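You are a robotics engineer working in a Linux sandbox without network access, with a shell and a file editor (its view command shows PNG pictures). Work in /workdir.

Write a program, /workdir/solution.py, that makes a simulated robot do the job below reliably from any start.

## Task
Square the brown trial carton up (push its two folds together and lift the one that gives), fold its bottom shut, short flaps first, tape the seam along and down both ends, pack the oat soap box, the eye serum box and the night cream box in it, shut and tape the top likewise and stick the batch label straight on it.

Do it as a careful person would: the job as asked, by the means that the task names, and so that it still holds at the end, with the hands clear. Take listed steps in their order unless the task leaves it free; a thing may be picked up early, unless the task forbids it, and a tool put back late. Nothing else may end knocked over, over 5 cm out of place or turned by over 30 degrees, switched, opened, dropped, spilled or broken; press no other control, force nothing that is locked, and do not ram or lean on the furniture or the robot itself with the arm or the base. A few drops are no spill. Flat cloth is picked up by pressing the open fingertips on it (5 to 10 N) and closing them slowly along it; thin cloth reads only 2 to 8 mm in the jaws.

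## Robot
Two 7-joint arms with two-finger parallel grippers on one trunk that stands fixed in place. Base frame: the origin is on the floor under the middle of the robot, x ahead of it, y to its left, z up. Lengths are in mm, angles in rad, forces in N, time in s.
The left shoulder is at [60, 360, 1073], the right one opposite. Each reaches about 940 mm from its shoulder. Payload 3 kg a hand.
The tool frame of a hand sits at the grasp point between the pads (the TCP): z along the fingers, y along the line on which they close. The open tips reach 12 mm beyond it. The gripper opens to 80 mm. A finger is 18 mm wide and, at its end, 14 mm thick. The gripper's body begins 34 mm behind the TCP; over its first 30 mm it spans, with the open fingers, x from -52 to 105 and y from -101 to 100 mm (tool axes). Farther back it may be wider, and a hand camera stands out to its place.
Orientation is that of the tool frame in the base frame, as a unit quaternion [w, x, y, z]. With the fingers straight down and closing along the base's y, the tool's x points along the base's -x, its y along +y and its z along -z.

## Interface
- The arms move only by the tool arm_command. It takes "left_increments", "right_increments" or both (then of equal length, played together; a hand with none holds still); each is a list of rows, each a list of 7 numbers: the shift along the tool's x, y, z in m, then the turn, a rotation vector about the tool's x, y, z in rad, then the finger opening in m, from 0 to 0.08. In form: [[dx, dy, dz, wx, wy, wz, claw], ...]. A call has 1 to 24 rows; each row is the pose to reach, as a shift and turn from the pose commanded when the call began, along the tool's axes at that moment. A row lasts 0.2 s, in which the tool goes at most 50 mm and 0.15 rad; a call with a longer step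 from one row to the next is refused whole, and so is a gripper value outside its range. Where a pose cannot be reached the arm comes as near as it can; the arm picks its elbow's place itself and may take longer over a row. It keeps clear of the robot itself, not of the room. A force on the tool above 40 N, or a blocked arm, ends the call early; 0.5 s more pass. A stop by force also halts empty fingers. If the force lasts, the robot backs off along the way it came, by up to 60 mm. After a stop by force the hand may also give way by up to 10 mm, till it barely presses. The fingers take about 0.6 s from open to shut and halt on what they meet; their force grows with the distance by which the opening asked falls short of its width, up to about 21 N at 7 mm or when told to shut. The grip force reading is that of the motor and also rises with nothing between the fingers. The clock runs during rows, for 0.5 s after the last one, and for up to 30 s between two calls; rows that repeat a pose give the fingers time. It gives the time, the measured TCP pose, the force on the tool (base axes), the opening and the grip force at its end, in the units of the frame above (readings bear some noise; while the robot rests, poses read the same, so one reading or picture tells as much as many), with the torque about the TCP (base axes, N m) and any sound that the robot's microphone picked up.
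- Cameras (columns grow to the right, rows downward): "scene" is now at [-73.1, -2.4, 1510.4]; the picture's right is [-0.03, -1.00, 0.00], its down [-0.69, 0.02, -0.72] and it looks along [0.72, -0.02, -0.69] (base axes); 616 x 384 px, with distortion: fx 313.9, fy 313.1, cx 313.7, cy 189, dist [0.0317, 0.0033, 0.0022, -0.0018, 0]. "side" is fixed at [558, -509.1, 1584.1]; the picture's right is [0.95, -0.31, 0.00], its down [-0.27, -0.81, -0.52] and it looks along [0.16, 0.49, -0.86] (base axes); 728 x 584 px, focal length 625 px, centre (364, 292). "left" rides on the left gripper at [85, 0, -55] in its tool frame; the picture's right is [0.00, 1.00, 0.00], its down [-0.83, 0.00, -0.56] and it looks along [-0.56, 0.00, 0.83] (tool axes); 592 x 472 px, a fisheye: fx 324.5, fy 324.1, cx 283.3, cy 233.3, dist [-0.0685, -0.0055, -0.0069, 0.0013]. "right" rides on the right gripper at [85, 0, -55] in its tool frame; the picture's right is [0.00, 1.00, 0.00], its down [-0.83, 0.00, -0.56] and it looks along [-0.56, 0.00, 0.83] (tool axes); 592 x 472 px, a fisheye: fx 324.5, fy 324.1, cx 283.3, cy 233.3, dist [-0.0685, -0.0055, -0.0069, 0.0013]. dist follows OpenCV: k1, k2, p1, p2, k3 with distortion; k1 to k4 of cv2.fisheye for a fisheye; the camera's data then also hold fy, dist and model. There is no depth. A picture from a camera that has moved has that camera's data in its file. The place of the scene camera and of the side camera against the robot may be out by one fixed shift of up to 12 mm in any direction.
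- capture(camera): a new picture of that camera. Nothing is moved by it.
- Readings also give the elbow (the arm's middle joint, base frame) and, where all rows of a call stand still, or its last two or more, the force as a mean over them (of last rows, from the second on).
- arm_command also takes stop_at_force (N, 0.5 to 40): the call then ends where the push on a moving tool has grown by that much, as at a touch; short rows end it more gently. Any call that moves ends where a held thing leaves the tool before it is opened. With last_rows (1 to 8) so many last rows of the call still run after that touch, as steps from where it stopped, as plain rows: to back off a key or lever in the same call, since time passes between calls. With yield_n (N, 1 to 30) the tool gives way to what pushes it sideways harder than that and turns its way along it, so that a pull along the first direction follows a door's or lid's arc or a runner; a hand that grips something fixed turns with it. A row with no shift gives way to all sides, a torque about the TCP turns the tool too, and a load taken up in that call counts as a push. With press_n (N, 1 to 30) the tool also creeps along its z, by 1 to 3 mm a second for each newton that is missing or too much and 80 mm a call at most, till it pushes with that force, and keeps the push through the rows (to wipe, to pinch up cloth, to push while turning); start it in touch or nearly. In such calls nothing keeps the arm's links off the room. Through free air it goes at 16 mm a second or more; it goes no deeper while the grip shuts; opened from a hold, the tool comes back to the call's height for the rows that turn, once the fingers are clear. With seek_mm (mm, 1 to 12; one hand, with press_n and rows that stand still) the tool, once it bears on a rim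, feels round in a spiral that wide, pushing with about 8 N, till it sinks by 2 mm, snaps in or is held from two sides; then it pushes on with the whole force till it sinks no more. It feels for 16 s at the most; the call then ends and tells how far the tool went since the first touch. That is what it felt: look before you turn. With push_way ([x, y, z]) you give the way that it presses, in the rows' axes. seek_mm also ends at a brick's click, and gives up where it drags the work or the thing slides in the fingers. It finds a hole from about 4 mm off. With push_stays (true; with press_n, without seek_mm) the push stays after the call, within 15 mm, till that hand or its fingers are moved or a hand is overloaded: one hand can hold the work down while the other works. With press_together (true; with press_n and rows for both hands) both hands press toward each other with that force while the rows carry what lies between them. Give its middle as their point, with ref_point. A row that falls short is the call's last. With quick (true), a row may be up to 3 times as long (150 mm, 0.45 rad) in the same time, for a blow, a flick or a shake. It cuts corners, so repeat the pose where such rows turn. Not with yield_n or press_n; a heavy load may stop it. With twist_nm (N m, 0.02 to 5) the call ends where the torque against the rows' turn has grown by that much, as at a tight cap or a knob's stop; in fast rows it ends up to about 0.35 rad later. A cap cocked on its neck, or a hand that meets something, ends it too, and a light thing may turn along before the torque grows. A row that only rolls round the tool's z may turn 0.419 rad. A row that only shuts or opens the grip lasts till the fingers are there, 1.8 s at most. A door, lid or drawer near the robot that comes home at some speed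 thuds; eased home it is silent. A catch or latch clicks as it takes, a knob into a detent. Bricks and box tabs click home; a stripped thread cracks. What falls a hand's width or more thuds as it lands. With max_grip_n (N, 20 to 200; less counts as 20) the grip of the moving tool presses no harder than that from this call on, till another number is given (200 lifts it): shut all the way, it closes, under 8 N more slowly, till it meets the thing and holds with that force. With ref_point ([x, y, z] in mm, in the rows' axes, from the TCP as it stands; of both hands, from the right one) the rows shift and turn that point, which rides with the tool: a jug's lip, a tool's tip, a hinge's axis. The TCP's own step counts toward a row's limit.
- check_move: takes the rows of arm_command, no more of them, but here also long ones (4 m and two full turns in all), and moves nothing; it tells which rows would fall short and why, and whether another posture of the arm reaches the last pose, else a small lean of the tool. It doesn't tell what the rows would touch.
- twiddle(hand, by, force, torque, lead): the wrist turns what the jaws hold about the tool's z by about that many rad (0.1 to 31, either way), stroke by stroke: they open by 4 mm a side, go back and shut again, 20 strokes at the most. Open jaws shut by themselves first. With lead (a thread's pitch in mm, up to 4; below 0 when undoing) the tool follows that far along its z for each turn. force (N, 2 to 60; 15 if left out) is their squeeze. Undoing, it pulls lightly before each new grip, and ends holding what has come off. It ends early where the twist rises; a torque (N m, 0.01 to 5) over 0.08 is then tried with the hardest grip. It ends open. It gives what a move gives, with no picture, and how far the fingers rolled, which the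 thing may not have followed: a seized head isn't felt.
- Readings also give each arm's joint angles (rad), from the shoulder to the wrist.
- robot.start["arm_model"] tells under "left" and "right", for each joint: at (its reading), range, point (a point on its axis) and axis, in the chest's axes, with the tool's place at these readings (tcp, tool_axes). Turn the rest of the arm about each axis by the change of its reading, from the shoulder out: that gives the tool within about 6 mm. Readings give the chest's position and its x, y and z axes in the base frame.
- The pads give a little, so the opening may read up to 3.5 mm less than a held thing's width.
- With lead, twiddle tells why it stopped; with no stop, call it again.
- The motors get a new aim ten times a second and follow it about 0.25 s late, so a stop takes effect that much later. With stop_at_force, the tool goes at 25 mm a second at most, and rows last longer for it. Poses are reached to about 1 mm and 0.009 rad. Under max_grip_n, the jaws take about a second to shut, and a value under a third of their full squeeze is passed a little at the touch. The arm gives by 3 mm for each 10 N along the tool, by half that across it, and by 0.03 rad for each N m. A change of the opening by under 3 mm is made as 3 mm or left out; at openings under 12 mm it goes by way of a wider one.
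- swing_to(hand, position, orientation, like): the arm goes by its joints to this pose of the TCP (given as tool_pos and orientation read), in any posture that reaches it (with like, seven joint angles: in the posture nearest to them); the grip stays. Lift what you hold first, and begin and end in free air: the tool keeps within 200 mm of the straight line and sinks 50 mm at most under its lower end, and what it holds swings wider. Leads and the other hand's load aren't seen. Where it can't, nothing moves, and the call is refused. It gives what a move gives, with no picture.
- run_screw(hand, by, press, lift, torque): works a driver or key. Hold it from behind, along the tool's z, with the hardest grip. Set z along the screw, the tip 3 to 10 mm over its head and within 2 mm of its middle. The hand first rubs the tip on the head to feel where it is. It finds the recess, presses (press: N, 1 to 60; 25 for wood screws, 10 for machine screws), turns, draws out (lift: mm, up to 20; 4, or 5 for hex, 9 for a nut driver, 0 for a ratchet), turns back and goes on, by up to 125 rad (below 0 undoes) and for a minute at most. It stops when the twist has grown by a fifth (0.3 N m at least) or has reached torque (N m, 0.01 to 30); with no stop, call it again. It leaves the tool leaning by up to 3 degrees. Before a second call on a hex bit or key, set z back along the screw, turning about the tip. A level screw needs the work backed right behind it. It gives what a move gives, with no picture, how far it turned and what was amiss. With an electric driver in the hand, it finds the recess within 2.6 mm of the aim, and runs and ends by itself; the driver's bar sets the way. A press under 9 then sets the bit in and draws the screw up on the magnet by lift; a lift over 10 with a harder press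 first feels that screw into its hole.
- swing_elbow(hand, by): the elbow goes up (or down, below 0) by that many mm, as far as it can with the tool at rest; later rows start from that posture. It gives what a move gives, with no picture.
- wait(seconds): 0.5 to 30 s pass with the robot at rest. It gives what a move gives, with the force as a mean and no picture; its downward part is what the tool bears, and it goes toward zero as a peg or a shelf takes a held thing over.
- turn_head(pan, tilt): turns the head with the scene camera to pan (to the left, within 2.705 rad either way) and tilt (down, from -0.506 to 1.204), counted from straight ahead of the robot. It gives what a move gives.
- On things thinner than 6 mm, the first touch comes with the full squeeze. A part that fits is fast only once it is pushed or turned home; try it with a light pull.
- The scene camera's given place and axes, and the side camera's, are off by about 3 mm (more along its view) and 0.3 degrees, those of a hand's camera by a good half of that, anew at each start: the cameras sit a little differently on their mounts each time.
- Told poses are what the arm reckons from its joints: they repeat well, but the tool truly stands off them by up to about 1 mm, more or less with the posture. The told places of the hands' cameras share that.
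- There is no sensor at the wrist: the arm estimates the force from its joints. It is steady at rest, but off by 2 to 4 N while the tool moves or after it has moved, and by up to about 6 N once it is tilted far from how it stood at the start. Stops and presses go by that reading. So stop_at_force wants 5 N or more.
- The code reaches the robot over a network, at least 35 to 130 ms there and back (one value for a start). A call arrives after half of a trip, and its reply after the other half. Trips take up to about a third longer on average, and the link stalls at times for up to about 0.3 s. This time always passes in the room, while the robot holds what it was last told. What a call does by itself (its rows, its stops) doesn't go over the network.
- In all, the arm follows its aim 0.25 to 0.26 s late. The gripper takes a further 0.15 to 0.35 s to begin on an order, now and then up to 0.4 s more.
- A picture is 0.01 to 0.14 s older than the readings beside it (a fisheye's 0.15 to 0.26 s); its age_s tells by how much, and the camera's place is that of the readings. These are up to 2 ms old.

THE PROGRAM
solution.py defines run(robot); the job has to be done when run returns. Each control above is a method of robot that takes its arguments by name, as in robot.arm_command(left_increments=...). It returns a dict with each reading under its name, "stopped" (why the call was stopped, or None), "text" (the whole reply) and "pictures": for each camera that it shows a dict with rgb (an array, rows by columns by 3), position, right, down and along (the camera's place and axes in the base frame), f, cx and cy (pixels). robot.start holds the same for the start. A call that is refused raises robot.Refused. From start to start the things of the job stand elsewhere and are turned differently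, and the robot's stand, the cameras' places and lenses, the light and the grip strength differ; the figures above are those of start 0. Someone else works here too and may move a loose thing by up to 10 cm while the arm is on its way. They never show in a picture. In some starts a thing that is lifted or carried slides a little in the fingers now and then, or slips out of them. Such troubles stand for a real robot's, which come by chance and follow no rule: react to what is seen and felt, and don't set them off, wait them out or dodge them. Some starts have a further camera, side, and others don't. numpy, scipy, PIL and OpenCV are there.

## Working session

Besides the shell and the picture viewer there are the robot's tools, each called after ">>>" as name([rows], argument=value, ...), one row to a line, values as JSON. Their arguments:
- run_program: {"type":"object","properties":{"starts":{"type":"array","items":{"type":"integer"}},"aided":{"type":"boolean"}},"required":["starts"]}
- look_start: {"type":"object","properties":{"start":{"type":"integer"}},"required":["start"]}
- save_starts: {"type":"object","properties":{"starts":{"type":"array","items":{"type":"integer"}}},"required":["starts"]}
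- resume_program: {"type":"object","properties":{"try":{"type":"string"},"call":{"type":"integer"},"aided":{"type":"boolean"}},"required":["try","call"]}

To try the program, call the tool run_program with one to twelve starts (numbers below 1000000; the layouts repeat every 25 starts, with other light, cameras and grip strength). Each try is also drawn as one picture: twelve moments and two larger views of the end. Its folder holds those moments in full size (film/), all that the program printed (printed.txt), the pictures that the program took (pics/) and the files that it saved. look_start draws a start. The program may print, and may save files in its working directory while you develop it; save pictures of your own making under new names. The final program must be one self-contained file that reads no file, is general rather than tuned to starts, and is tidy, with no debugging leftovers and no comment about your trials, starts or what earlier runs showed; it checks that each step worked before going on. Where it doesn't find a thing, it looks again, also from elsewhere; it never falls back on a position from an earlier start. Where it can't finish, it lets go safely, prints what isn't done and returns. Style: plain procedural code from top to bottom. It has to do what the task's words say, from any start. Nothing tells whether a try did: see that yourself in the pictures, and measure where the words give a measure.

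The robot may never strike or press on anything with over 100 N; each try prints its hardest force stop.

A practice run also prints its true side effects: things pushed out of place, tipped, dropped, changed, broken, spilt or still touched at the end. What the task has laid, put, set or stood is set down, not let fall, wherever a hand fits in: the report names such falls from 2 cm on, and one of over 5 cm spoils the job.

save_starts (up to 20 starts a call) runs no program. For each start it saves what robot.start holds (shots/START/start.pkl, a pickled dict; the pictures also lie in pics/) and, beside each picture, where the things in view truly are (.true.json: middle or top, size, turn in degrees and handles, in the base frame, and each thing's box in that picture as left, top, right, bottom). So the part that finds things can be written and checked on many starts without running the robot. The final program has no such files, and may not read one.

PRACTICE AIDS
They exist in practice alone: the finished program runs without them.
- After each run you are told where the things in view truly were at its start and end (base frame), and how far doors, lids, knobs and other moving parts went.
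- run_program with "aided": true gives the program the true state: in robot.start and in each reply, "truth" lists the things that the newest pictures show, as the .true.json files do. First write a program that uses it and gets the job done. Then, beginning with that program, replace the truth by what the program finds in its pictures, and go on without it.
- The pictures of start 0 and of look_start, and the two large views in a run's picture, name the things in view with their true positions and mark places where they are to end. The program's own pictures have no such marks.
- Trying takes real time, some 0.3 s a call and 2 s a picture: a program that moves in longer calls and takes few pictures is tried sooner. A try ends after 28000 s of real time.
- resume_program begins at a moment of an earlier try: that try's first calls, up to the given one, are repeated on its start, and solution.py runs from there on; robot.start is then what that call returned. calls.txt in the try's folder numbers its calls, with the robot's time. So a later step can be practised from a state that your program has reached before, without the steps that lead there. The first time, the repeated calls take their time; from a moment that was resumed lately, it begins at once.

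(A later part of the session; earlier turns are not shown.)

```bash
cd /workdir/src; cat c_boxes.py f_pack.py g_label.py z_run.py
```

```text
# ---------------------------------------------------------------- the three boxes

def survey():
    """Finds the table's edges and, roughly, the boxes."""
    rest(*HANDS)
    S["last"] = S["robot"].turn_head(pan=0.0, tilt=0.8)
    picture = snapshot("scene")
    S["front"], S["edge"] = table_edges(picture)
    need(480 < S["front"] < 680 and S["edge"] < -250, "the table's edges were not found")
    print("   table", S["front"], S["edge"])  #DEV
    for name, (_, size) in BOXES.items():
        near = spot_box(picture, name)
        if near is not None:
            S["boxes"][name] = level(near, TABLE), 0.0, size


def note_box(picture, name, near):
    box = locate_box(picture, name, near)
    if box is not None:
        S["boxes"][name] = box
    print("    box", name, box and (box[0][:2], round(box[1]), box[2][1]), "true", true(name))  #DEV
    return box


def find_box(name):
    """Looks for a box where it was last, then where the head sees it, then all over the table's right part."""
    sweep = [vec(x, S["edge"] + y, TABLE) for y in (120, 300, 480) for x in (660, 820)]
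    for near in [S["boxes"].get(name, [None])[0], "head", *sweep]:
        if isinstance(near, str):
            rest("right")
            near = spot_box(snapshot("scene"), name)
        if near is not None and note_box(look_down("right", near, S["clear"]), name, near):
            return S["boxes"][name]
    raise RuntimeError(f"the {name} was not found")


def other_boxes(name):
    carton = [(*S["carton"], (LENGTH, WIDTH + 100, 178))] if "carton" in S else []
    return [box for other, box in S["boxes"].items() if other != name] + carton


def opening_for(box):
    return min(80.0, box[2][1] + 24)


def clearance(name, pose):
    """The room that the open right hand has at a pose, to the table and to the other boxes."""
    points = hand_points(pose, opening_for(S["boxes"][name]))
    return min(room(points, other_boxes(name)), 2 * (points[:, 2].min() - TABLE))


def grasps(name):
    """Ways to take a box across its width, the handiest first, as (pose, the same pose with the pads upright)."""
    p, yaw, size = S["boxes"][name]
    found = []
    for way, tilt, aside, off in itertools.product(yaw + np.arange(0, 360, 90 if size[0] == size[1] else 180),
                                                   range(-40, 31, 10), range(-18, 19, 6), (0, -0.25, 0.25)):
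        at = p + UP * (size[2] - 9 + 0.1 * abs(tilt)) + heading(way) * off * size[0]
        pose = at, turned(heading(way), aside) @ facing(way, tilt)
        if can_take("right", pose) and can_take("right", drawn_back(pose, 110)):
            spare = clearance(name, pose)
            cost = abs(tilt) / 4 + abs(aside) + 24 * abs(off) + abs(roll_of("right", pose)[0]) / 30
            found += [(cost + 3 * max(0, 12 - spare), pose, (at, facing(way, tilt)))] * int(spare > 2)
    return [(pose, upright) for _, pose, upright in sorted(found, key=lambda entry: entry[0])]


def holds_box(name):
    return abs(gap("right") - S["boxes"][name][2][1] + 1.5) < 4.5


def take_box(name, choose):
    """Picks a box up with the grasp that choose() names. Returns what choose() planned, or None if it failed."""
    box = S["boxes"][name]
    for _ in range(3):
        plan = choose(name)
        if plan is None:
            return None
        travel("right", drawn_back(plan[0], 110), S["clear"], claw=opening_for(box))
        before, box = box, note_box(snapshot("right"), name, box[0])
        if box is None:
            return None
        if np.linalg.norm(box[0] - before[0]) < 15 and abs(wrap(box[1] - before[1], 90)) < 10:
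            break
    plan = choose(name)
    if plan is None:
        return None
    travel("right", drawn_back(plan[0], 60), 0, step=20)
    if not feel("right", plan[0][0], 7):
        attempt({"right": [plan[0]]}, claw=box[2][1] - 7)
        if holds_box(name) and not attempt({"right": [(plan[0][0] + 48 * UP, plan[0][1])]}, step=12):
            if holds_box(name):
                print("    grip", S["last"]["right_gripper_force"])  #DEV
                S["held"]["right"] = name, plan[0]
                return plan
    release_box(name)
    return None


def release_box(name):
    S["held"]["right"] = None
    move("right", claw=opening_for(S["boxes"][name]))
    move("right", drawn_back(S["aim"]["right"], 110)[0], step=25)


def outward(p):
    """The azimuth from the right shoulder to a place. A hand that tilts along it need not spin its wrist."""
    return azimuth(p - shoulder("right"))


def parking(name):
    """A grasp for a box and the pose that sets it down in a row along the table's right edge."""
    p, yaw, size = S["boxes"][name]
    body = lattice(-size[0] / 2, size[0] / 2, -size[1] / 2, size[1] / 2, 0, size[2])
    places = [vec(x, S["edge"] + 62, TABLE) for x in np.arange(S["front"] + 65, 930, 10)]
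    places = sorted((place for place in places if room(body + place, other_boxes(name)) > 10),
                    key=lambda place: abs(place[0] - S["front"] - PARKED[name]))
    ways = grasps(name)
    for place in places:
        for pose, (at, upright) in ways:
            way = azimuth(upright[:, 0])
            for turn in (turned(UP, outward(place) + 180 - way), turned(UP, outward(place) - way)):
                put = place + turn @ (at - p), turn @ upright
                if can_take("right", put) and clearance(name, put) > 8:
                    return pose, put, place
    return None


def park_box(name):
    """Moves a box to the row along the table's right edge. Tells whether it lies there."""
    plan = take_box(name, parking)
    if plan:
        _, put, place = plan
        print("    park", name, plan[0][0], "lean", plan[0][1][:, 2] * 57, "->", place)  #DEV
        if not attempt({"right": route("right", (put[0] + 15 * UP, put[1]), put[0][2] + 48)}, step=25):
            attempt({"right": [(put[0] - 2 * UP, put[1])]}, step=5, stop_at_force=6)
            S["boxes"][name] = place, outward(place), S["boxes"][name][2]
        release_box(name)
    p, yaw, size = note_box(snapshot("right"), name, S["boxes"][name][0]) or find_box(name)
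    return abs(p[1] - S["edge"] - 62) < 15 and abs(wrap(yaw - outward(p), 90 if size[0] == size[1] else 180)) < 15


def park_boxes():
    """Sets the boxes aside, so that the carton has room."""
    for name in BOXES:
        find_box(name)
    waiting = sorted(BOXES, key=lambda name: S["boxes"][name][0][1])
    for _ in range(12):
        name = waiting.pop(0)
        if not park_box(name):
            waiting.append(name)
        if not waiting:
            return rest("right")
    raise RuntimeError("the boxes could not be set aside")


# ---------------------------------------------------------------- packing

def stowing(name):
    """A grasp with which the hand can follow a box down into the carton, or None."""
    p, yaw, size = S["boxes"][name]
    _, out, reach, tilt, _ = STOWED[name]
    for way in sorted(wrap(yaw + np.arange(0, 360, 90 if size[0] == size[1] else 180)), key=abs):
        pose = p + UP * (size[2] + 1) - heading(way) * (out - reach), facing(way, tilt)
        if can_take("right", pose) and can_take("right", drawn_back(pose, 110)) and clearance(name, pose) > 2:
            return (pose,)
    return None


def over_box(name):
    """The pose high over a parked box, with the fingers straight down."""
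    p = S["boxes"][name][0]
    return drawn_in("right", (level(p, 975), facing(outward(p))))


def stow(name):
    """Carries the box in the right hand into the carton and sets it down."""
    side, _, reach, tilt, floor = STOWED[name]
    size = S["boxes"][name][2]
    p, r = on_carton(0, side * reach, floor + size[2] + 1), facing(S["carton"][1] + side * 90, tilt)
    if abs(wrap(azimuth(S["aim"]["right"][1][:, 0]))) < 45:
        move("right", *over_box(name), step=25)
    travel("right", (level(p, 975), r), 975, step=30)
    if not feel("right", p + 30 * UP, 10):
        feel("right", p)
    show("set", "right")  #DEV
    need(measured("right")[0][2] < p[2] + 14, f"the {name} does not go down into the carton")
    move("right", claw=size[1] + 16)
    S["held"]["right"] = None
    move("right", level(p, 975), step=20)


def shows_inside(name):
    middle, yaw = S["carton"]
    view = chart(snapshot("right"), level(middle, TABLE + 40), heading(yaw), heading(yaw + 90), (104, 70), 1.5)
    print("    inside", name, [int(part.sum() * 2.25) for part in patches(view, tinted(view, BOXES[name][0]), 0, 60)])  #DEV
    return bool(patches(view, tinted(view, BOXES[name][0]), 0, 450))


def pack(name):
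    for _ in range(6):
        place_for_work(UPRIGHT, SPREAD)
        if shows_inside(name):
            del S["boxes"][name]
            return
        travel("right", over_box(name), 975)
        if take_box(name, stowing):
            stow(name)
        else:
            find_box(name)
            if stowing(name) is None:
                park_box(name)
    raise RuntimeError(f"the {name} could not be packed")


# ---------------------------------------------------------------- the label

def pointing(p, way, pitch):
    """The pose that has the pads one above the other, sloping down by pitch toward an azimuth.

    The fingers come in slantwise from the left, since the wrist cannot bend straight ahead.
    """
    return p, axes(heading(way) * cos(pitch) - UP * sin(pitch), heading(way - 90)) @ turned(Y, 28)


def at_feeder(back, up):
    """A pose of the left hand, given from the free end of the label on the feeder."""
    p, yaw = S["label"]
    return pointing(p - (53 + back) * heading(yaw) + up * UP, yaw, 35)


def take_label():
    """Pinches the label's free end and peels it off the feeder."""
    S["label"] = locate_label(look_from("left", level(find_label()[0], 1050))) or S["label"]
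    rest("left")
    travel("left", at_feeder(40, 60), 930, claw=24, turn=0.1)
    follow({"left": [at_feeder(25, 10)]}, step=15)
    follow({"left": [at_feeder(10, 6), at_feeder(0, 1)]}, step=4)
    move("left", *at_feeder(0, 11), claw=0)
    S["held"]["left"] = "label"
    show("shut", "left")  #DEV
    follow({"left": [at_feeder(2, 16), at_feeder(6, 24), at_feeder(11, 48), at_feeder(16, 78)]}, step=4)
    follow({"left": [at_feeder(16, 150)]}, step=12)


def put_label_back():
    travel("left", at_feeder(-60, 130), 975, step=25, turn=0.08)
    follow({"left": [at_feeder(-60, 100), at_feeder(-25, 75), at_feeder(0, 26)]}, step=8)
    move("left", claw=24)
    S["held"]["left"] = None
    follow({"left": [at_feeder(40, 40), at_feeder(40, 130)]}, step=8)


def label_in_hand():
    """By what angle the label hangs askew in the left hand and how far aside it is held; None if it does not show."""
    p, yaw = S["aim"]["left"][0], S["carton"][1]
    down = -heading(yaw) * cos(55) - UP * sin(55)
    picture = look_from("right", p + 60 * down + 260 * np.cross(heading(yaw + 90), down), yaw + 180, 21)
    print(true("batch label"), p)  #DEV
    view = chart(picture, p + 58 * down, heading(yaw + 90), down, (70, 34), 1.0)
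    rows = [(24 + k, (cells[0] + cells[-1]) / 2 - 70) for k, cells in enumerate(map(np.flatnonzero, tinted(view, "white")))
            if len(cells) and 68 < cells[-1] - cells[0] < 86]
    if len(rows) < 40:
        return None
    slope, aside = np.polyfit(*zip(*rows), 1)
    print("    label in hand", len(rows), np.degrees(np.arctan(slope)), aside)  #DEV
    return np.degrees(np.arctan(slope)), aside


def dab(along, across, top, tilt=0.0):
    """Presses the right fingertips on the top of the carton."""
    p, r = by_tip(on_carton(along, across, top + 9 * sin(tilt)), facing(S["carton"][1] + 180, tilt))
    move("right", p + 12 * UP, r, step=20)
    need(feel("right", p - 8 * UP, 7), "the top of the carton was not met")


def lay_label(top):
    """Rolls the label down on the near long flap, from its hanging end on, and holds it there while letting go."""
    def at(lift, up=0.0, askew=0.0, aside=0.0):
        p, r = pointing(on_carton(-29 + 76 * cos(lift), LABEL_OUT - aside, top + 25 + 76 * sin(lift) + up), S["carton"][1] + 180, 45)
        return p, r @ turned(Y, -askew)
    if not S["held"]["left"]:
        take_label()
    find_carton(top - 1.5, SHUT)
    rest("right")
    travel("left", at(53, 30), 975, step=25, turn=0.08)
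    pause(1.5)
    hanging = label_in_hand()
    if hanging is None:
        S["held"]["left"] = None
    need(hanging, "the label is not in the hand")
    follow({"left": [at(53, 30, *hanging), at(53, 0, *hanging)]}, step=6)
    follow({"left": [at(lift, 0, *hanging) for lift in range(52, -1, -4)]}, step=4)
    show("laid", "left")  #DEV
    travel("right", by_tip(on_carton(-75, LABEL_OUT, top + 40), facing(S["carton"][1] + 180, 25)), 930, claw=36)
    dab(-38, LABEL_OUT, top, 25)
    shift("right", -7 * UP, step=4)
    move("left", claw=12)
    S["held"]["left"] = None
    follow({"left": [drawn_back(S["aim"]["left"], 35)]}, step=3)
    follow({"left": [drawn_back(S["aim"]["left"], 100)]})
    show("away"); peek("away", "scene"); print(true("batch label"))  #DEV
    shift("right", 60 * UP, step=20)
    rest("left")


def label_on_carton(top):
    """The label's place along and across the seam, and the angle between its length and the seam."""
    find_carton(top - 1.5, SHUT)
    middle, yaw = S["carton"]
    found = label_in(chart(snapshot("right"), level(middle, top), X, Y, (95, 130), 1.0), yaw + 180)
    need(found, "the label does not lie flat on the carton")
    return *((found[0] - middle) @ turned(UP, yaw))[:2], wrap(found[1] - yaw, 180)


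def press_label(top):
    """Presses the label down from end to end."""
    place_in_the_open(top - 1.5)
    along, across, _ = label_on_carton(top)
    travel("right", by_tip(on_carton(along - 46, across, top + 30), facing(S["carton"][1] + 180)), 930, claw=30)
    for more in range(-46, 47, 23):
        dab(along + more, across, top)
        shift("right", 12 * UP)
    along, across, askew = label_on_carton(top)
    print("    label", along, across, askew)  #DEV
    need(abs(askew) < 5 and abs(across) < 44 and abs(along) < 50, "the label does not lie straight on the carton")


# ---------------------------------------------------------------- the job

def begin(robot):
    S.update(robot=robot, last=robot.start, chest=vec(*robot.start["chest position"]), sounds=[], boxes={}, clear=940.0)
    S.update({"camera error": np.zeros(3), "held": dict.fromkeys(HANDS)})
    S["aim"] = {hand: measured(hand) for hand in HANDS}
    S["claw"] = dict.fromkeys(HANDS, 80.0)


def stand_back():
    """Lets go of the carton, puts back the gun or a box that a hand carries and takes the hands out of the way."""
    if S["held"]["left"] == "gun" and gap("left") < 15:
        S["held"]["left"] = None
    if S["held"]["right"] and not holds_box(S["held"]["right"][0]):
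        S["held"]["right"] = None
    if S["held"]["left"] == "gun":
        lay_gun_down()
    for hand in HANDS:
        p, r = S["aim"][hand]
        if not S["held"][hand]:
            attempt({hand: [(p, r)]}, claw=max(S["claw"][hand], 16))
        p = p - 25 * r[:, 2] * (r[2, 2] > -0.5 and not S["held"][hand])
        attempt({hand: [(p, r), (level(p, max(p[2] + 70, 1010)), r)]}, step=15)
    if S["held"]["right"]:
        name, (p, r) = S["held"]["right"]
        travel("right", (p + 40 * UP, r), 975, step=25)
        feel("right", p)
        release_box(name)
    rest(*HANDS)


def persist(step, *values):
    """Does a step; where it fails, the hands stand back and it is begun again, three times in all."""
    for tries_left in (2, 1, 0):
        try:
            return step(*values)
        except (RuntimeError, S["robot"].Refused) as trouble:
            print("    TROUBLE", step.__name__, trouble, D["n"]); peek("trouble")  #DEV
            if STRICT: raise KeyError  #DEV
            if not tries_left:
                raise
            stand_back()


def give_up():
    """Lets go of everything and takes the hands clear, as far as that can be done."""
    try:
        stand_back()
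        if S["held"]["left"] == "label":
            put_label_back()
            rest("left")
    except (RuntimeError, S["robot"].Refused) as trouble:
        print(f"The hands could not be taken clear: {trouble}.")


def run(robot):
    begin(robot)
    steps = [("find the table", survey),
             ("set the boxes aside", park_boxes),
             ("square the carton", square_carton),
             ("turn it bottom up", turn_bottom_up),
             ("open out its bottom", open_out, BOTTOM_UP),
             ("fold the bottom shut", fold_flaps, BOTTOM_UP),
             ("tape the bottom", tape_shut, BOTTOM_UP),
             ("slide the carton clear", place_in_the_open, BOTTOM_UP),
             ("turn it upright", turn_upright),
             ("open out its top", open_out, UPRIGHT),
             *[(f"pack the {name}", pack, name) for name in STOWED],
             ("fold the top shut", fold_flaps, UPRIGHT),
             ("tape the top", tape_shut, UPRIGHT),
             ("slide the carton clear", place_in_the_open, UPRIGHT),
             ("lay the label on", lay_label, UPRIGHT + 1.5),
             ("press the label down", press_label, UPRIGHT + 1.5),
             ("put the tape gun back", return_gun),
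             ("take the hands clear", rest, *HANDS)]
    for done, (_, step, *values) in enumerate(steps):
        if not FIRST <= done < LAST: continue  #DEV
        mark(f"s{done}"); print(f"STEP {done} {_} @{D['n']} t={S['last']['time_s']:.0f}")  #DEV
        try:
            persist(step, *values)
        except (RuntimeError, robot.Refused) as trouble:
            print(f"Stopped: {trouble}. Not done: {', '.join(what for what, *_ in steps[done:])}.")
            return give_up()
    print("The carton is packed, taped and labelled.")
```

```bash
cd /workdir/src; cat d_erect.py
```

```text
# ---------------------------------------------------------------- squaring the carton

def find_flat(near=None):
    """Looks for the flat carton with the left hand: where it is expected, where the head sees it, elsewhere."""
    for near in [near, "head", *[vec(700, y, TABLE) for y in (250, 50)]]:
        if isinstance(near, str):
            rest("left")
            near = (locate_flat(snapshot("scene")) or [None])[0]
        flat = None if near is None else locate_flat(look_down("left", near + vec(-40, 60, 0), 1060))
        if flat:
            print("    flat", flat); said()  #DEV
            return flat
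    raise RuntimeError("the flat carton was not found")


def on_flat(hand, middle, yaw, z):
    """The pose that has a hand's fingertips on its half of the flat carton."""
    out, way = (80, yaw) if hand == "left" else (130, yaw + 180)
    return level(middle + out * heading(way), z), facing(way)


def drag_flat(hands, middle, yaw, goal, goal_yaw):
    """Presses fingertips on the flat carton and draws it over the table. Tells whether they met it."""
    follow({hand: route(hand, on_flat(hand, middle, yaw, TABLE + 100), 900) for hand in hands}, claw=50)
    follow({hand: [on_flat(hand, middle, yaw, TABLE + 45)] for hand in hands}, step=15)
    met = all(feel(hand, on_flat(hand, middle, yaw, TABLE + 15)[0]) for hand in hands)
    show("flat")  #DEV
    if met:
        low = {hand: S["aim"][hand][0][2] - 4 for hand in hands}
        follow({hand: [on_flat(hand, middle + (goal - middle) * t, yaw + (goal_yaw - yaw) * t, low[hand])
                       for t in np.linspace(0, 1, 6)] for hand in hands}, step=12, turn=0.05)
        show("dragged")  #DEV
    follow({hand: [(level(S["aim"][hand][0], TABLE + 100), S["aim"][hand][1])] for hand in hands}, step=20)
    if "right" in hands:
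        rest("right")
    return met


def fetch_carton():
    """Drags the flat carton to where both hands reach its folds."""
    goal = vec(max(700, S["front"] + 134), max(S["edge"] + 338, -120), TABLE)
    middle, yaw = find_flat()
    for k in range(5):
        if abs(middle[0] - goal[0]) < 8 + k and abs(middle[1] - goal[1]) < 14 + k and abs(yaw - 90) < 4 + k:
            S["flat"] = middle, yaw
            return
        if in_reach("right", on_flat("right", middle + 15 * X, yaw, TABLE + 10)):
            hands, end = HANDS, (goal, 90.0)
        else:
            hands, end = ["left"], (vec(goal[0], min(middle[1] - 50, 140), TABLE), yaw)
        middle, yaw = find_flat(end[0] if drag_flat(hands, middle, yaw, *end) else middle)
    raise RuntimeError("the flat carton could not be drawn into place")


def squeeze(way, inward, up, newtons, step):
    """Moves the right hand while it pushes along a way."""
    p, r = S["aim"]["right"]
    follow({"right": [(p + inward * way + up * UP, r)] * (1 if up else 8)}, step=step, press_n=newtons,
           push_way=[float(v) for v in r.T @ way])


def on_right_wall(angle, under=14.0):
    """The pose in which the right fingertips bear the right wall at an angle, some way under its upper fold."""
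    corner, yaw, _ = S["tube"]
    r, out = facing(yaw + 180, max(0.0, angle - 90) / 2), -heading(yaw)
    wall = out * cos(angle) + UP * sin(angle)
    return corner + LENGTH * out + WIDTH * wall - under * (UP if angle < 90 else wall) - r @ vec(-9, 0, TIP), r


def on_left_fold(angle):
    """The pose in which the left fingertips back the left fold and the hand leans clear of the rising wall."""
    corner, yaw, _ = S["tube"]
    tilt = np.clip(angle - 38, 0, 25)
    r, high = facing(yaw, tilt), 18 * sin(tilt) + 1.5
    return corner + high * (UP - heading(yaw) * cos(angle) / sin(angle)) - r @ vec(-9, 0, TIP), r


def pop_open():
    """Pushes the two folds together and lifts the right one, which gives."""
    middle, yaw = S["flat"]
    way = heading(yaw)

    def apart():
        return (measured("left")[0] - measured("right")[0]) @ way
    outside = [(level(middle + (FLAT / 2 + 24) * heading(side), TABLE + 40), facing(side)) for side in (yaw, yaw + 180)]
    travel_both([(p + 60 * UP, r) for p, r in outside], 900, claw=44)
    both([outside], step=15)
    for hand, (p, _) in zip(HANDS, outside):
        need(feel(hand, level(p, TABLE + 5), 5) and measured(hand)[0][2] < TABLE + 17, "no room beside the carton")
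    show("table")  #DEV
    (left, r), (right, s) = S["aim"]["left"], S["aim"]["right"]
    both([((left - 21 * way + 0.5 * UP, r), (right + 15 * way + 2.5 * UP, s))], step=4)
    show("in")  #DEV
    for newtons in (14, 28):
        squeeze(way, 0, 0, newtons, 2)
    show("pressed"); peek()  #DEV
    need(abs(apart() - FLAT - 18) < 12, "the folds are not between the hands")
    for stage in ((0, 26, 28, 2), (4, 26, 28, 2), (8, 21, 12, 3), (8, 21, 12, 3)):
        squeeze(way, *stage)
        show("lift"); peek()  #DEV
    need(apart() < FLAT - 4, "the carton did not open")
    S["tube"] = middle + ((measured("left")[0] - middle) @ way - 11) * way, yaw, 25.0
    # The fingers rise with the fold: sliding down on it while the wall is low, they would wedge it.
    both([(on_left_fold(angle), on_right_wall(angle, under))
          for angle, under in ((45, 0), (50, 0), (54, 1), (58, 4), (62, 9), (64, 14))], step=8)
    pause(4)
    show("held"); peek()  #DEV
    follow({"right": [on_right_wall(angle) for angle in range(60, 15, -5)]}, step=12)
    show("let"); peek()  #DEV
    shift("right", -15 * way)
    shift("left", 25 * way + 10 * UP, step=10)
    print("    tube", S["tube"]); peek()  #DEV


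def bend_square():
    """Holds the carton by its lowest flap and bends the walls past upright, so that they spring back square."""
    corner, yaw, angle = S["tube"]
    near, r = heading(yaw + 90), facing(yaw + 90, 56)
    hold = by_tip(corner + (WALL / 2 + FLAP - 14) * near - 110 * heading(yaw) + 22 * UP, r)[0]
    travel("left", (hold + 50 * near + 30 * UP, r), 920, claw=0)
    follow({"left": [(hold + 25 * near, r), (hold, r)]}, step=10)
    need(feel("left", hold - 22 * UP), "the lowest flap was not met")
    shift("left", -9 * UP, step=3)
    show("flap", "left"); peek()  #DEV
    follow({"right": [on_right_wall(a) for a in np.arange(angle - 5, 126, 5)]}, step=8)
    show("125"); peek()  #DEV
    idle = force("right")
    for most in range(128, 146, 2):
        follow({"right": [on_right_wall(most)]}, step=4)
        show(f"{most}", "right")  #DEV
        if np.linalg.norm(force("right") - idle) > 7:
            break
    peek()  #DEV
    pause(10)
    follow({"right": [on_right_wall(a) for a in np.arange(most, 74, -5)]}, step=15)
    S["tube"] = corner, yaw, 90.0
    peek("let")  #DEV
    follow({"left": [(hold, r), (hold + 50 * near + 10 * UP, r)]}, step=10)
    shift("right", 80 * UP - 30 * heading(yaw))
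    peek("free")  #DEV


def tube_shows():
    """Looks down on the opened carton and its right wall, and notes its place and the angle of its end walls."""
    corner, yaw, angle = S["tube"]
    middle = corner - (LENGTH + WIDTH * cos(angle)) / 2 * heading(yaw)
    rest("left")
    for eye in (level(middle - 200 * heading(yaw), 1300), level(middle - 240 * heading(yaw), 1340)):
        found, share = fit_carton(look_from("right", eye), lying_tube, (*middle[:2], yaw, angle))
        said()  #DEV
        if share > 0.95:
            middle, yaw, angle = vec(*found[:2], TABLE), *found[2:]
            S["tube"] = middle + (LENGTH + WIDTH * cos(angle) + 2) / 2 * heading(yaw), yaw, angle
            S["carton"] = middle, yaw
            return True
    return False


def square_carton():
    if "tube" in S and tube_shows() and S["tube"][2] > 15:
        corner, yaw, angle = S["tube"]
        p, r = on_right_wall(angle - 5)
        travel_both([(level(corner + 40 * heading(yaw), 940), facing(yaw, 25)), (p - 25 * heading(yaw), r)], 960, claw=44)
    else:
        fetch_carton()
        pop_open()
    bend_square()
    need(tube_shows() and abs(S["tube"][2] - 90) < 10, "the carton does not stay square")


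# ---------------------------------------------------------------- turning and placing the carton

def clasping(pinch, yaw, roll, half):
    """The poses in which the open fingertips of the two hands are on the end walls."""
    axis = heading(yaw)
    down = turned(axis, roll) @ -UP
    slant = 14 * min(1.0, 1.42 * cos(roll))
    return [by_tip(pinch + side * axis * (half + 9 * sin(slant)),
                   axes(down * sin(slant) - side * axis * cos(slant), -down)) for side in (1, -1)]


def span():
    """Half the distance between the fingertips of the two hands."""
    left, right = [p + TIP * r[:, 2] for p, r in map(measured, HANDS)]
    return np.linalg.norm(left - right) / 2


def tumble(middle, yaw, offset, roll, goal):
    """Takes the carton by its end walls and gives it a quarter turn, its top going away from the robot.

    middle and goal are the middle of its walls before and after; the hands take it at an offset from there.
    """
    pinch, end = middle + turned(UP, yaw - 90) @ offset, goal + turned(Y, 90) @ offset
    travel_both(clasping(pinch + 50 * UP, yaw, roll, 150), 1060, claw=50)
    both([clasping(pinch, yaw, roll, 135)], step=15)
    both([clasping(pinch, yaw, roll, 109.5)], step=5)
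    half = span() - 9 * abs(S["aim"]["left"][1][:, 2] @ turned(heading(yaw), roll) @ UP)
    show(f"clasp {half:.1f}")  #DEV
    need(111 < half < 116, "the carton is not between the hands")
    half -= 3.6
    both([clasping(pinch + 20 * UP, yaw, roll, half)], step=8)
    both([clasping(pinch + (end - pinch) * t + UP * (20 + 55 * sin(180 * t)), yaw + (90 - yaw) * t, roll + 90 * t, half)
          for t in np.linspace(0.1, 1, 10)], step=12, turn=0.08)
    show("turned"); peek()  #DEV
    both([clasping(end, 90, roll + 90, half)], step=5)
    show("down")  #DEV
    both([clasping(end, 90, roll + 90, 135)], step=8)
    both([clasping(end + 60 * UP, 90, roll + 90, 150), clasping(level(end, 1060), 90, 0, 200)])


def carton_shows(*shapes):
    """Looks down on the carton with the right hand and notes its place. Returns the shape that it has, or None.

    A shape is a function that gives the carton's corners, with the values that it takes after x, y and yaw.
    """
    middle, yaw = S["carton"]
    for eye in (level(middle, 1300), level(middle - 60 * Y, 1330)):
        picture = look_from("right", eye)
        fits = [fit_carton(picture, lambda x, y, yaw: corners(x, y, yaw, *more), (*middle[:2], yaw))
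                for corners, *more in shapes]
        said()  #DEV
        best = np.argmax([share - min(np.linalg.norm(found[:2] - middle[:2]), 30) / 1000 for found, share in fits])
        (x, y, found_yaw), share = fits[best]
        if share > 0.94:
            S["carton"] = vec(x, y, TABLE), found_yaw
            return shapes[best]
    return None


def find_carton(hinge, *bends):
    """Finds the standing carton. Returns which of these bends its upper flaps have."""
    shape = carton_shows(*[(standing_carton, hinge, *bend) for bend in bends])
    need(shape, "the carton does not stand as it should")
    return shape[2:]


def quarter_turn(before, after, height, offset, roll, goal):
    """Turns the carton from the shape before to the shape after.

    The hands set it down more exactly than the camera sees it, so the difference corrects later pictures.
    """
    for _ in range(3):
        try:
            tumble(level(S["carton"][0], height), S["carton"][1], offset, roll, goal)
            S["carton"] = level(goal, TABLE), 90.0
        except RuntimeError:
            stand_back()
        rest("left")
        shape = carton_shows(before, after)
        need(shape, "the carton has fallen out of the hands")
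        if shape == after:
            error = S["carton"][0] - level(goal, TABLE)
            if np.linalg.norm(error) < 7:
                S["camera error"] = S["camera error"] + error / 2 @ S["aim"]["right"][1]
                S["carton"] = S["carton"][0] - error / 2, S["carton"][1]
            return
    raise RuntimeError("the carton could not be turned")


def turn_bottom_up():
    goal = vec(705, S["carton"][0][1], BOTTOM_UP - 52)
    quarter_turn((lying_tube, 90), (standing_carton, BOTTOM_UP, *OPEN), TABLE + 78.5, vec(-20, 0, 40), -35, goal)


def turn_upright():
    place = open_place(360, 360)
    quarter_turn((standing_carton, BOTTOM_UP, *SHUT), (lying_carton,), BOTTOM_UP - 51.5, vec(-40, 0, 10), -35,
                 level(place, TABLE + 78.5))
    quarter_turn((lying_carton,), (standing_carton, UPRIGHT, *OPEN), TABLE + 78.5, vec(-25, 0, 40), -65,
                 level(place, UPRIGHT - 51.5))


def work_place():
    return vec(np.clip(S["front"] + 100, 655, 697), 55, TABLE)


def open_place(least=380, most=520):
    """Where the carton has room for a hand at each end, between the parked boxes and the label feeder."""
    return vec(705, S["edge"] + np.clip(-S["edge"], least + 15, most + 15), TABLE)


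def slide_by_flap(goal, yaw, turn, out, top):
    """Takes the carton by an upright flap, out from its middle at an angle to the seam, and slides it."""
    def on_flap(middle, way, z):
        return level(middle + heading(way + turn) * out, z), facing(way + turn + 90)
    middle, way = S["carton"]
    travel("right", on_flap(middle, way, top + 30), top + 80, claw=44)
    need(not feel("right", on_flap(middle, way, top - 7)[0]), "the flap was not where it seemed")
    move("right", claw=0)
    show("flap", "right")  #DEV
    need(gap("right") > 0.7, "the flap was missed")
    follow({"right": [on_flap(middle + (goal - middle) * t, way + (yaw - way) * t, top - 6.5)
                      for t in np.linspace(0.1, 1, 10)]}, step=10, turn=0.06)
    move("right", claw=44)
    shift("right", 50 * UP, step=20)


def facing_tips(turn, out, z, carton=None):
    """Poses with the two hands' fingertips opposite each other, out from the carton's middle.

    With turn 0 they are on the line of the seam, with turn 90 across it. The wrists lean apart where the hands
    are close, and together where the far one would be out of reach.
    """
    middle, yaw = carton or S["carton"]
    tilt = np.interp(out, (46, 58, 87, 132, 152), (12, 10, 3, -4, -12))
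    return [by_tip(level(middle + heading(way) * out, z), facing(way, tilt)) for way in (yaw + turn, yaw + turn + 180)]


def slide_by_ends(goal, yaw, top):
    """Takes the carton by its end walls, between the fingers of both hands, and slides it."""
    middle, way = S["carton"]
    rest(*HANDS, posture=ELBOW_OUT)
    travel_both(facing_tips(0, END + 24, top + 40), top + 100, claw=70)
    both([facing_tips(0, END + 24, top - 26)], step=12)
    both([facing_tips(0, END + 7, top - 26)], step=5)
    show("vice")  #DEV
    both([facing_tips(0, END + 7, top - 26, (middle + (goal - middle) * t, way + (yaw - way) * t))
          for t in np.linspace(0.1, 1, 10)], step=10, turn=0.06)
    both([facing_tips(0, END + 24, z, (goal, yaw)) for z in (top - 26, top + 70)], step=15)
    rest(*HANDS)


def stands_at(goal, yaw):
    return np.linalg.norm(S["carton"][0] - goal) < 13 and abs(S["carton"][1] - yaw) < 3.5


def place_carton(hinge, goal, yaw, *bends):
    """Finds the standing carton and slides it to a place and azimuth. Returns which of these bends its flaps have."""
    for _ in range(5):
        bend = find_carton(hinge, *bends)
        if stands_at(goal, yaw):
            return bend
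        if bend == OPEN:
            slide_by_flap(goal, yaw, 90, WIDTH / 2, hinge + FLAP)
        elif bend == SPREAD:
            slide_by_flap(goal, yaw, 180, LENGTH / 2, hinge + FLAP - 4)
        else:
            slide_by_ends(goal, yaw, hinge + 1)
        S["carton"] = goal, yaw
    raise RuntimeError("the carton does not slide into place")


def place_for_work(hinge, *bends):
    return place_carton(hinge, work_place(), SLANT, *bends)


def place_in_the_open(hinge):
    place_carton(hinge, open_place(), 90.0, SHUT)


# ---------------------------------------------------------------- the flaps

def spread_long_flaps(hinge):
    rest(*HANDS, posture=ELBOW_OUT)
    travel_both(facing_tips(90, 100, hinge + 110), hinge + 140, claw=0)
    both([facing_tips(90, 58, hinge + 100), facing_tips(90, 58, hinge + 55)], step=15)
    both([facing_tips(90, 66 + 55 * sin(bend), hinge + 2 + 55 * cos(bend)) for bend in range(0, 81, 10)], step=10)
    pause(2)
    both([facing_tips(90, 110, hinge + 110)])
    rest(*HANDS)


def open_out(hinge):
    """Slides the open carton to where both hands reach all its flaps, and spreads the long ones out of the way."""
    for _ in range(3):
        if place_for_work(hinge, OPEN, SPREAD) == SPREAD:
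            return
        spread_long_flaps(hinge)
    raise RuntimeError("the long flaps do not stay spread")


def fold_short_flaps(hinge):
    """Bends the short flaps far into the carton, so that they spring back level."""
    low = hinge - 4
    travel_both(facing_tips(0, 132, hinge + 100), hinge + 140, claw=0)
    both([facing_tips(0, 130, low + 50)], step=15)
    both([facing_tips(0, 121 - 50 * sin(bend), low + 2 + 50 * cos(bend)) for bend in range(0, 91, 10)], step=10)
    both([facing_tips(0, out, low - deep) for out, deep in ((64, 15), (68, 32), (89, 32))], step=8)
    pause(4)
    show("deep"); peek()  #DEV
    held_up = [measured(hand)[0][2] - S["aim"][hand][0][2] for hand in HANDS]
    both([facing_tips(0, 64, low - 25), facing_tips(0, 64, low + 40), facing_tips(0, 70, hinge + 100)], step=15)
    need(1 < min(held_up) and max(held_up) < 8, "a short flap did not go down under the fingers")


def fold_long_flaps(hinge):
    both([facing_tips(45, 130, hinge + 100), facing_tips(90, 150, hinge + 90)])
    both([facing_tips(90, 152, hinge + 32)], step=15)
    both([facing_tips(90, 100, hinge + 45), facing_tips(90, 58, hinge + 42)], step=10)
    both([facing_tips(90, 48, hinge + 25), facing_tips(90, 46, hinge + 1)], step=8)
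    pause(3)
    show("long"); peek()  #DEV
    both([facing_tips(90, 50, hinge + 70), facing_tips(90, 100, hinge + 130)])


def fold_flaps(hinge):
    for _ in range(3):
        if place_for_work(hinge, SPREAD, FOLDED) == FOLDED:
            S["flaps"] = FOLDED
            return
        rest(*HANDS, posture=ELBOW_OUT)
        fold_short_flaps(hinge)
        fold_long_flaps(hinge)
        rest(*HANDS)
    raise RuntimeError("the flaps do not stay folded")
```

```bash
cd /workdir/src; cat overlay.py mk.py off.py ed.py lint.py ../brief
```

```text
# ================= DEV OVERLAY =================
import pickle, base64, copy, zlib, traceback, time as _time, sys as _sys
np.set_printoptions(precision=1, suppress=True, linewidth=200)
D = {"n": 0, "marks": [], "T": {}, "depth": 0}
class Proxy:
    def __init__(self, robot): self._r = robot; self.start = robot.start; self.Refused = robot.Refused
    def __getattr__(self, name):
        f = getattr(self._r, name)
        def call(**k):
            r = f(**k)
            D["n"] += 1
            if name == "capture":
                T = r.get("truth") or []
                if isinstance(T, dict): T = T["things"]
                D["new"] = {t["name"].replace("brown trial carton", "").strip() or "C": t for t in T}
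                D["T"].update(D["new"])
                D.setdefault("truths", []).append((D["n"], k["camera"], D["new"]))
            else:
                open("joints.txt", "a").write(f"{D['n']} {name} " + " | ".join(f"{np.array(r[h + '_tool_pos'])} {np.round(np.degrees(r[h + '_joint angles'])).astype(int)} {np.round(r[h + '_elbow']).astype(int)}" for h in HANDS) + "\n")
                for l in r["text"].split("\n"):
                    if l.startswith("heard") and "rip" not in l: print("   **", D["n"], l[:100])
                if r.get("stopped") and "changed by as much" not in r["stopped"]: print("   !!", D["n"], r["stopped"][:150])
                if "out of reach" in r["text"]: print("   !!", D["n"], [l[:200] for l in r["text"].split("\n") if "out of reach" in l])
            return r
        return call
def mark(name):
    D["marks"].append((name, D["n"], zlib.compress(pickle.dumps({k: v for k, v in S.items() if k not in ("robot", "last")}))))
def traced(name):
    f = globals()[name]
    def g(*a, **k):
        mark(name); print("  " * D["depth"] + f"> {name} @{D['n']} t={S['last']['time_s']:.0f}")
        D["depth"] += 1
        try: return f(*a, **k)
        finally: D["depth"] -= 1
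    globals()[name] = g
def show(tag="", hands=HANDS):
    for h in ([hands] if isinstance(hands, str) else hands):
        p, R = measured(h)
        print(f"    [{tag}] @{D['n']} {h[0]} {p} e{p - S['aim'][h][0]} F{force(h)} g{gap(h)}")
def roller():
    m, yaw = S["carton"]; A = turned(UP, yaw)
    f = lambda pose: (pose[0] + pose[1] @ turned(Y, S.get('cocked', 0)) @ ROLLER - level(m, 0)) @ A
    p, R = measured('left'); rot = Rotation.from_matrix(S['aim']['left'][1].T @ R).as_rotvec()[2] / 0.03
    print(f"    roller @{D['n']} {f(measured('left'))} e {f(measured('left')) - f(S['aim']['left'])} F {(force('left') @ A)[[0, 2]]} M {vec(*S['last']['left_moment']) @ R[:, 2]:.2f} T {rot:.2f} g{gap('left')} R {(force('right') @ A)[[0, 2]]} {''.join(s[0] for s in S['sounds'])}")
def gun_in_hand():
    S["robot"].capture(camera="scene")
    t = D["new"].get("blue tape gun"); p, R = measured("left")
    print("        gun in hand", t and (vec(*t["centre"]) - p) @ R, t and [(vec(*h) - p) @ R for h in t.get("handles", [])], t and t.get("handles") and "droop %.1f" % np.degrees((((vec(*t["centre"]) - vec(*t["handles"][0])) @ R)[2] + 0.7) / 94))
def peek(tag="", *cams):
    if not PEEK: return
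    for cam in cams or (("side",) if D.get("side") else ("scene",)):
        if cam != "side" or D.get("side"): S["robot"].capture(camera=cam)
    said(tag)
def said(tag=""):
    d = D.get("new", {})
    short = lambda n: "".join(w[0] for w in n.split()[:2])
    text = " ".join(f"{short(n)}={t['now']:.0f}" for n, t in sorted(d.items()) if "now" in t)
    for a, b in (("left wall", "right wall"),):
        if a in d and b in d:
            p, q = np.array(d[a]["centre"]), np.array(d[b]["centre"]); text += f" | mid {(p + q) / 2} az {azimuth(p - q):.1f}"
    text += "".join(f" | {n} {t.get('centre', t.get('top'))} y{t['yaw']:.0f} t{t.get('tilt')}" for n, t in d.items() if n in ("C", "inside"))
    if d: print(f"    T {tag} @{D['n']}", text)
def true(name):
    t = D.get("new", {}).get(name)
    return t and (t.get("centre"), t.get("yaw"), t.get("tilt"))
for _n in TRACE: 
    if _n in globals(): traced(_n)
_run = run
STRICT = False; DROP = False; FIRST, LAST = 0, 99
def go_on(first, last=99):
    global FIRST, LAST, begin
    FIRST, LAST = first, last
    keep, begin = begin, lambda robot: None
    try: _run(S["robot"])
    finally: begin = keep
def run(robot):
    t0 = _time.time()
    out = _sys.stdout; _sys.stdout = open("log.txt", "w", buffering=1)
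    robot = Proxy(robot)
    D["side"] = "side" in robot.start.get("pictures", {})
    try:
        if SAVED:
            D["n"], D["side"], blob = pickle.loads(base64.b64decode(SAVED))
            S.update(pickle.loads(zlib.decompress(blob))); S.update(robot=robot, last=robot.start)
            if "left_tool_pos" not in S["last"]: pause(0.5)
        elif CODE: begin(robot)
        if CODE: exec(CODE, globals())
        else: _run(robot)
    except Exception:
        print("DEV EXC", D["n"], "".join(traceback.format_exc().splitlines(True)[-7:]))
    finally:
        mark("end")
        pickle.dump((D["side"], D["marks"], D.get("truths")), open("state.pkl", "wb"))
        print(f"END @{D['n']} t={S['last'].get('time_s')} real={_time.time() - t0:.0f}")
        _sys.stdout.close(); _sys.stdout = out
        print("".join(l[:200] for l in open("log.txt").readlines()[-2:]))
#!/usr/bin/env python3
"""mk.py final | mk.py dev [CODE] [RUN MARK[#k]] ; env PEEK=0 turns dev pictures off"""
import sys, glob, pickle, base64, re, os, py_compile
parts = sorted(glob.glob('/workdir/src/[a-z]_*.py'))
text = "".join(open(p).read() for p in parts)
if sys.argv[1] == 'final':
    text = "".join(l for l in text.splitlines(True) if not l.rstrip().endswith('#DEV'))
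else:
    code = sys.argv[2] if len(sys.argv) > 2 else ""
    saved = None
    if len(sys.argv) > 3:
        folder = glob.glob(f'/workdir/runs/{sys.argv[3]}*')[0]
        side, marks, _ = pickle.load(open(glob.glob(folder + '/**/state.pkl', recursive=True)[0], 'rb'))
        name, _, k = sys.argv[4].partition('#')
        m = [m for m in marks if m[0] == name][int(k or 0)]
        saved = base64.b64encode(pickle.dumps((m[1], side, m[2]))).decode()
        print("resume", os.path.basename(folder), "call", m[1])
    trace = open('/workdir/src/trace.txt').read().split()
    text += f"\nSAVED = {saved!r}\nCODE = {code!r}\nTRACE = {trace!r}\nPEEK = {os.environ.get('PEEK', '1') == '1'}\n" + open('/workdir/src/overlay.py').read()
open('/workdir/solution.py', 'w').write(text)
py_compile.compile('/workdir/solution.py', doraise=True)
import json,glob,pickle,sys,time
for f in sorted(glob.glob('/workdir/src/[a-z]_*.py')): exec(''.join(l for l in open(f) if not l.rstrip().endswith('#DEV')))
sys.path.insert(0,'/workdir/dev')
from PIL import Image, ImageDraw
from sheet import sheet
from tools_truth import truth
np.set_printoptions(precision=1, suppress=True, linewidth=200)
S['chest']=vec(0,0,1073)
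def load(path):
    path=path.replace('.png','')
    p=json.load(open(path+'.json'))
    for k in ('position','right','down','along','dist'):
        if k in p: p[k]=np.array(p[k],float)
    p['rgb']=np.array(Image.open(path+'.png').convert('RGB'))
    return with_grey(p)
def pics(run,cam=''):
    return [x for x in sorted(glob.glob(f'/workdir/runs/{run}*/pics/*{cam}.png'),key=lambda x:int(x.split('/')[-1].split('_')[0])) if '/000_' not in x]
def drawn(picture,view,masks=(),k=1):
    rgb=colours_at(picture,view['points'])[0].copy(); rgb[~view['seen']]//=2
    rgb=cv2.resize(rgb,None,fx=k,fy=k)
    for m,c in zip(masks,((0,255,0),(255,0,255),(0,255,255))):
        cv2.drawContours(rgb,cv2.findContours((cv2.resize(m.astype(np.float32),None,fx=k,fy=k)>0.5).astype(np.uint8),cv2.RETR_LIST,cv2.CHAIN_APPROX_NONE)[0],-1,c,1)
    return Image.fromarray(rgb)
def tile(ims,cols,out='/tmp/a.png'):
    w,h=max(i.width for i in ims),max(i.height for i in ims)
    im=Image.new('RGB',(w*cols,h*((len(ims)+cols-1)//cols)))
    for i,a in enumerate(ims): im.paste(a,(w*(i%cols),h*(i//cols)))
    im.save(out)
def shots(run,cam):
    """(picture, truth) of a run's own captures with one camera, for runs from scratch"""
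    T=[(n,d) for n,c,d in pickle.load(open(glob.glob(f'/workdir/runs/{run}*/state.pkl')[0],'rb'))[2] if c==cam]
    P=pics(run,cam); assert len(P)==len(T),(len(P),len(T))
    for f,(n,d) in zip(P,T): yield n,load(f),d
def sub(f,*pairs):
    s=open(f).read()
    for a,b in pairs:
        assert s.count(a)==1,(f,a,s.count(a))
        s=s.replace(a,b)
    open(f,'w').write(s)
def between(f,a,b,new):
    s=open(f).read(); i=s.index(a); j=s.index(b,i) if b else len(s)
    open(f,'w').write(s[:i]+new+s[j:])
import ast,sys,builtins
src=open('/workdir/solution.py').read(); tree=ast.parse(src)
top={n.name for n in tree.body if isinstance(n,ast.FunctionDef)}
for n in tree.body:
    if isinstance(n,ast.Assign):
        for t in n.targets: top|={x.id for x in ast.walk(t) if isinstance(x,ast.Name)}
    if isinstance(n,(ast.Import,ast.ImportFrom)): top|={(a.asname or a.name) for a in n.names}
used=set()
for f in tree.body:
    loc={x.id for x in ast.walk(f) if isinstance(x,ast.Name) and isinstance(x.ctx,ast.Store)}|{x.arg for x in ast.walk(f) if isinstance(x,ast.arg)}|{x.name for x in ast.walk(f) if isinstance(x,(ast.FunctionDef,ast.ExceptHandler))}
    for x in ast.walk(f):
        if isinstance(x,ast.Name) and isinstance(x.ctx,ast.Load):
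            used.add(x.id)
            if x.id not in loc and x.id not in top and not hasattr(builtins,x.id): print('undefined',x.id,x.lineno)
print('unused',top-used-{'run'}); print('long',[i+1 for i,l in enumerate(src.split('\n')) if len(l)>120]); print(len(src.split('\n')),'lines')
#!/bin/bash
# short log of runs matching $1
for d in /workdir/runs/$1*; do echo "== $(basename $d)"; grep -E "^STEP|TROUBLE|!!|\*\*|DEV EXC|Error|Stopped|could not|^END|    label |The carton is" $d/log.txt | awk '/^STEP/{s=$2" "$(NF-1)" "$NF; next}{if(s){printf "[%s] ",s; s=""}; print}' | cut -c1-${2:-190}; done
```

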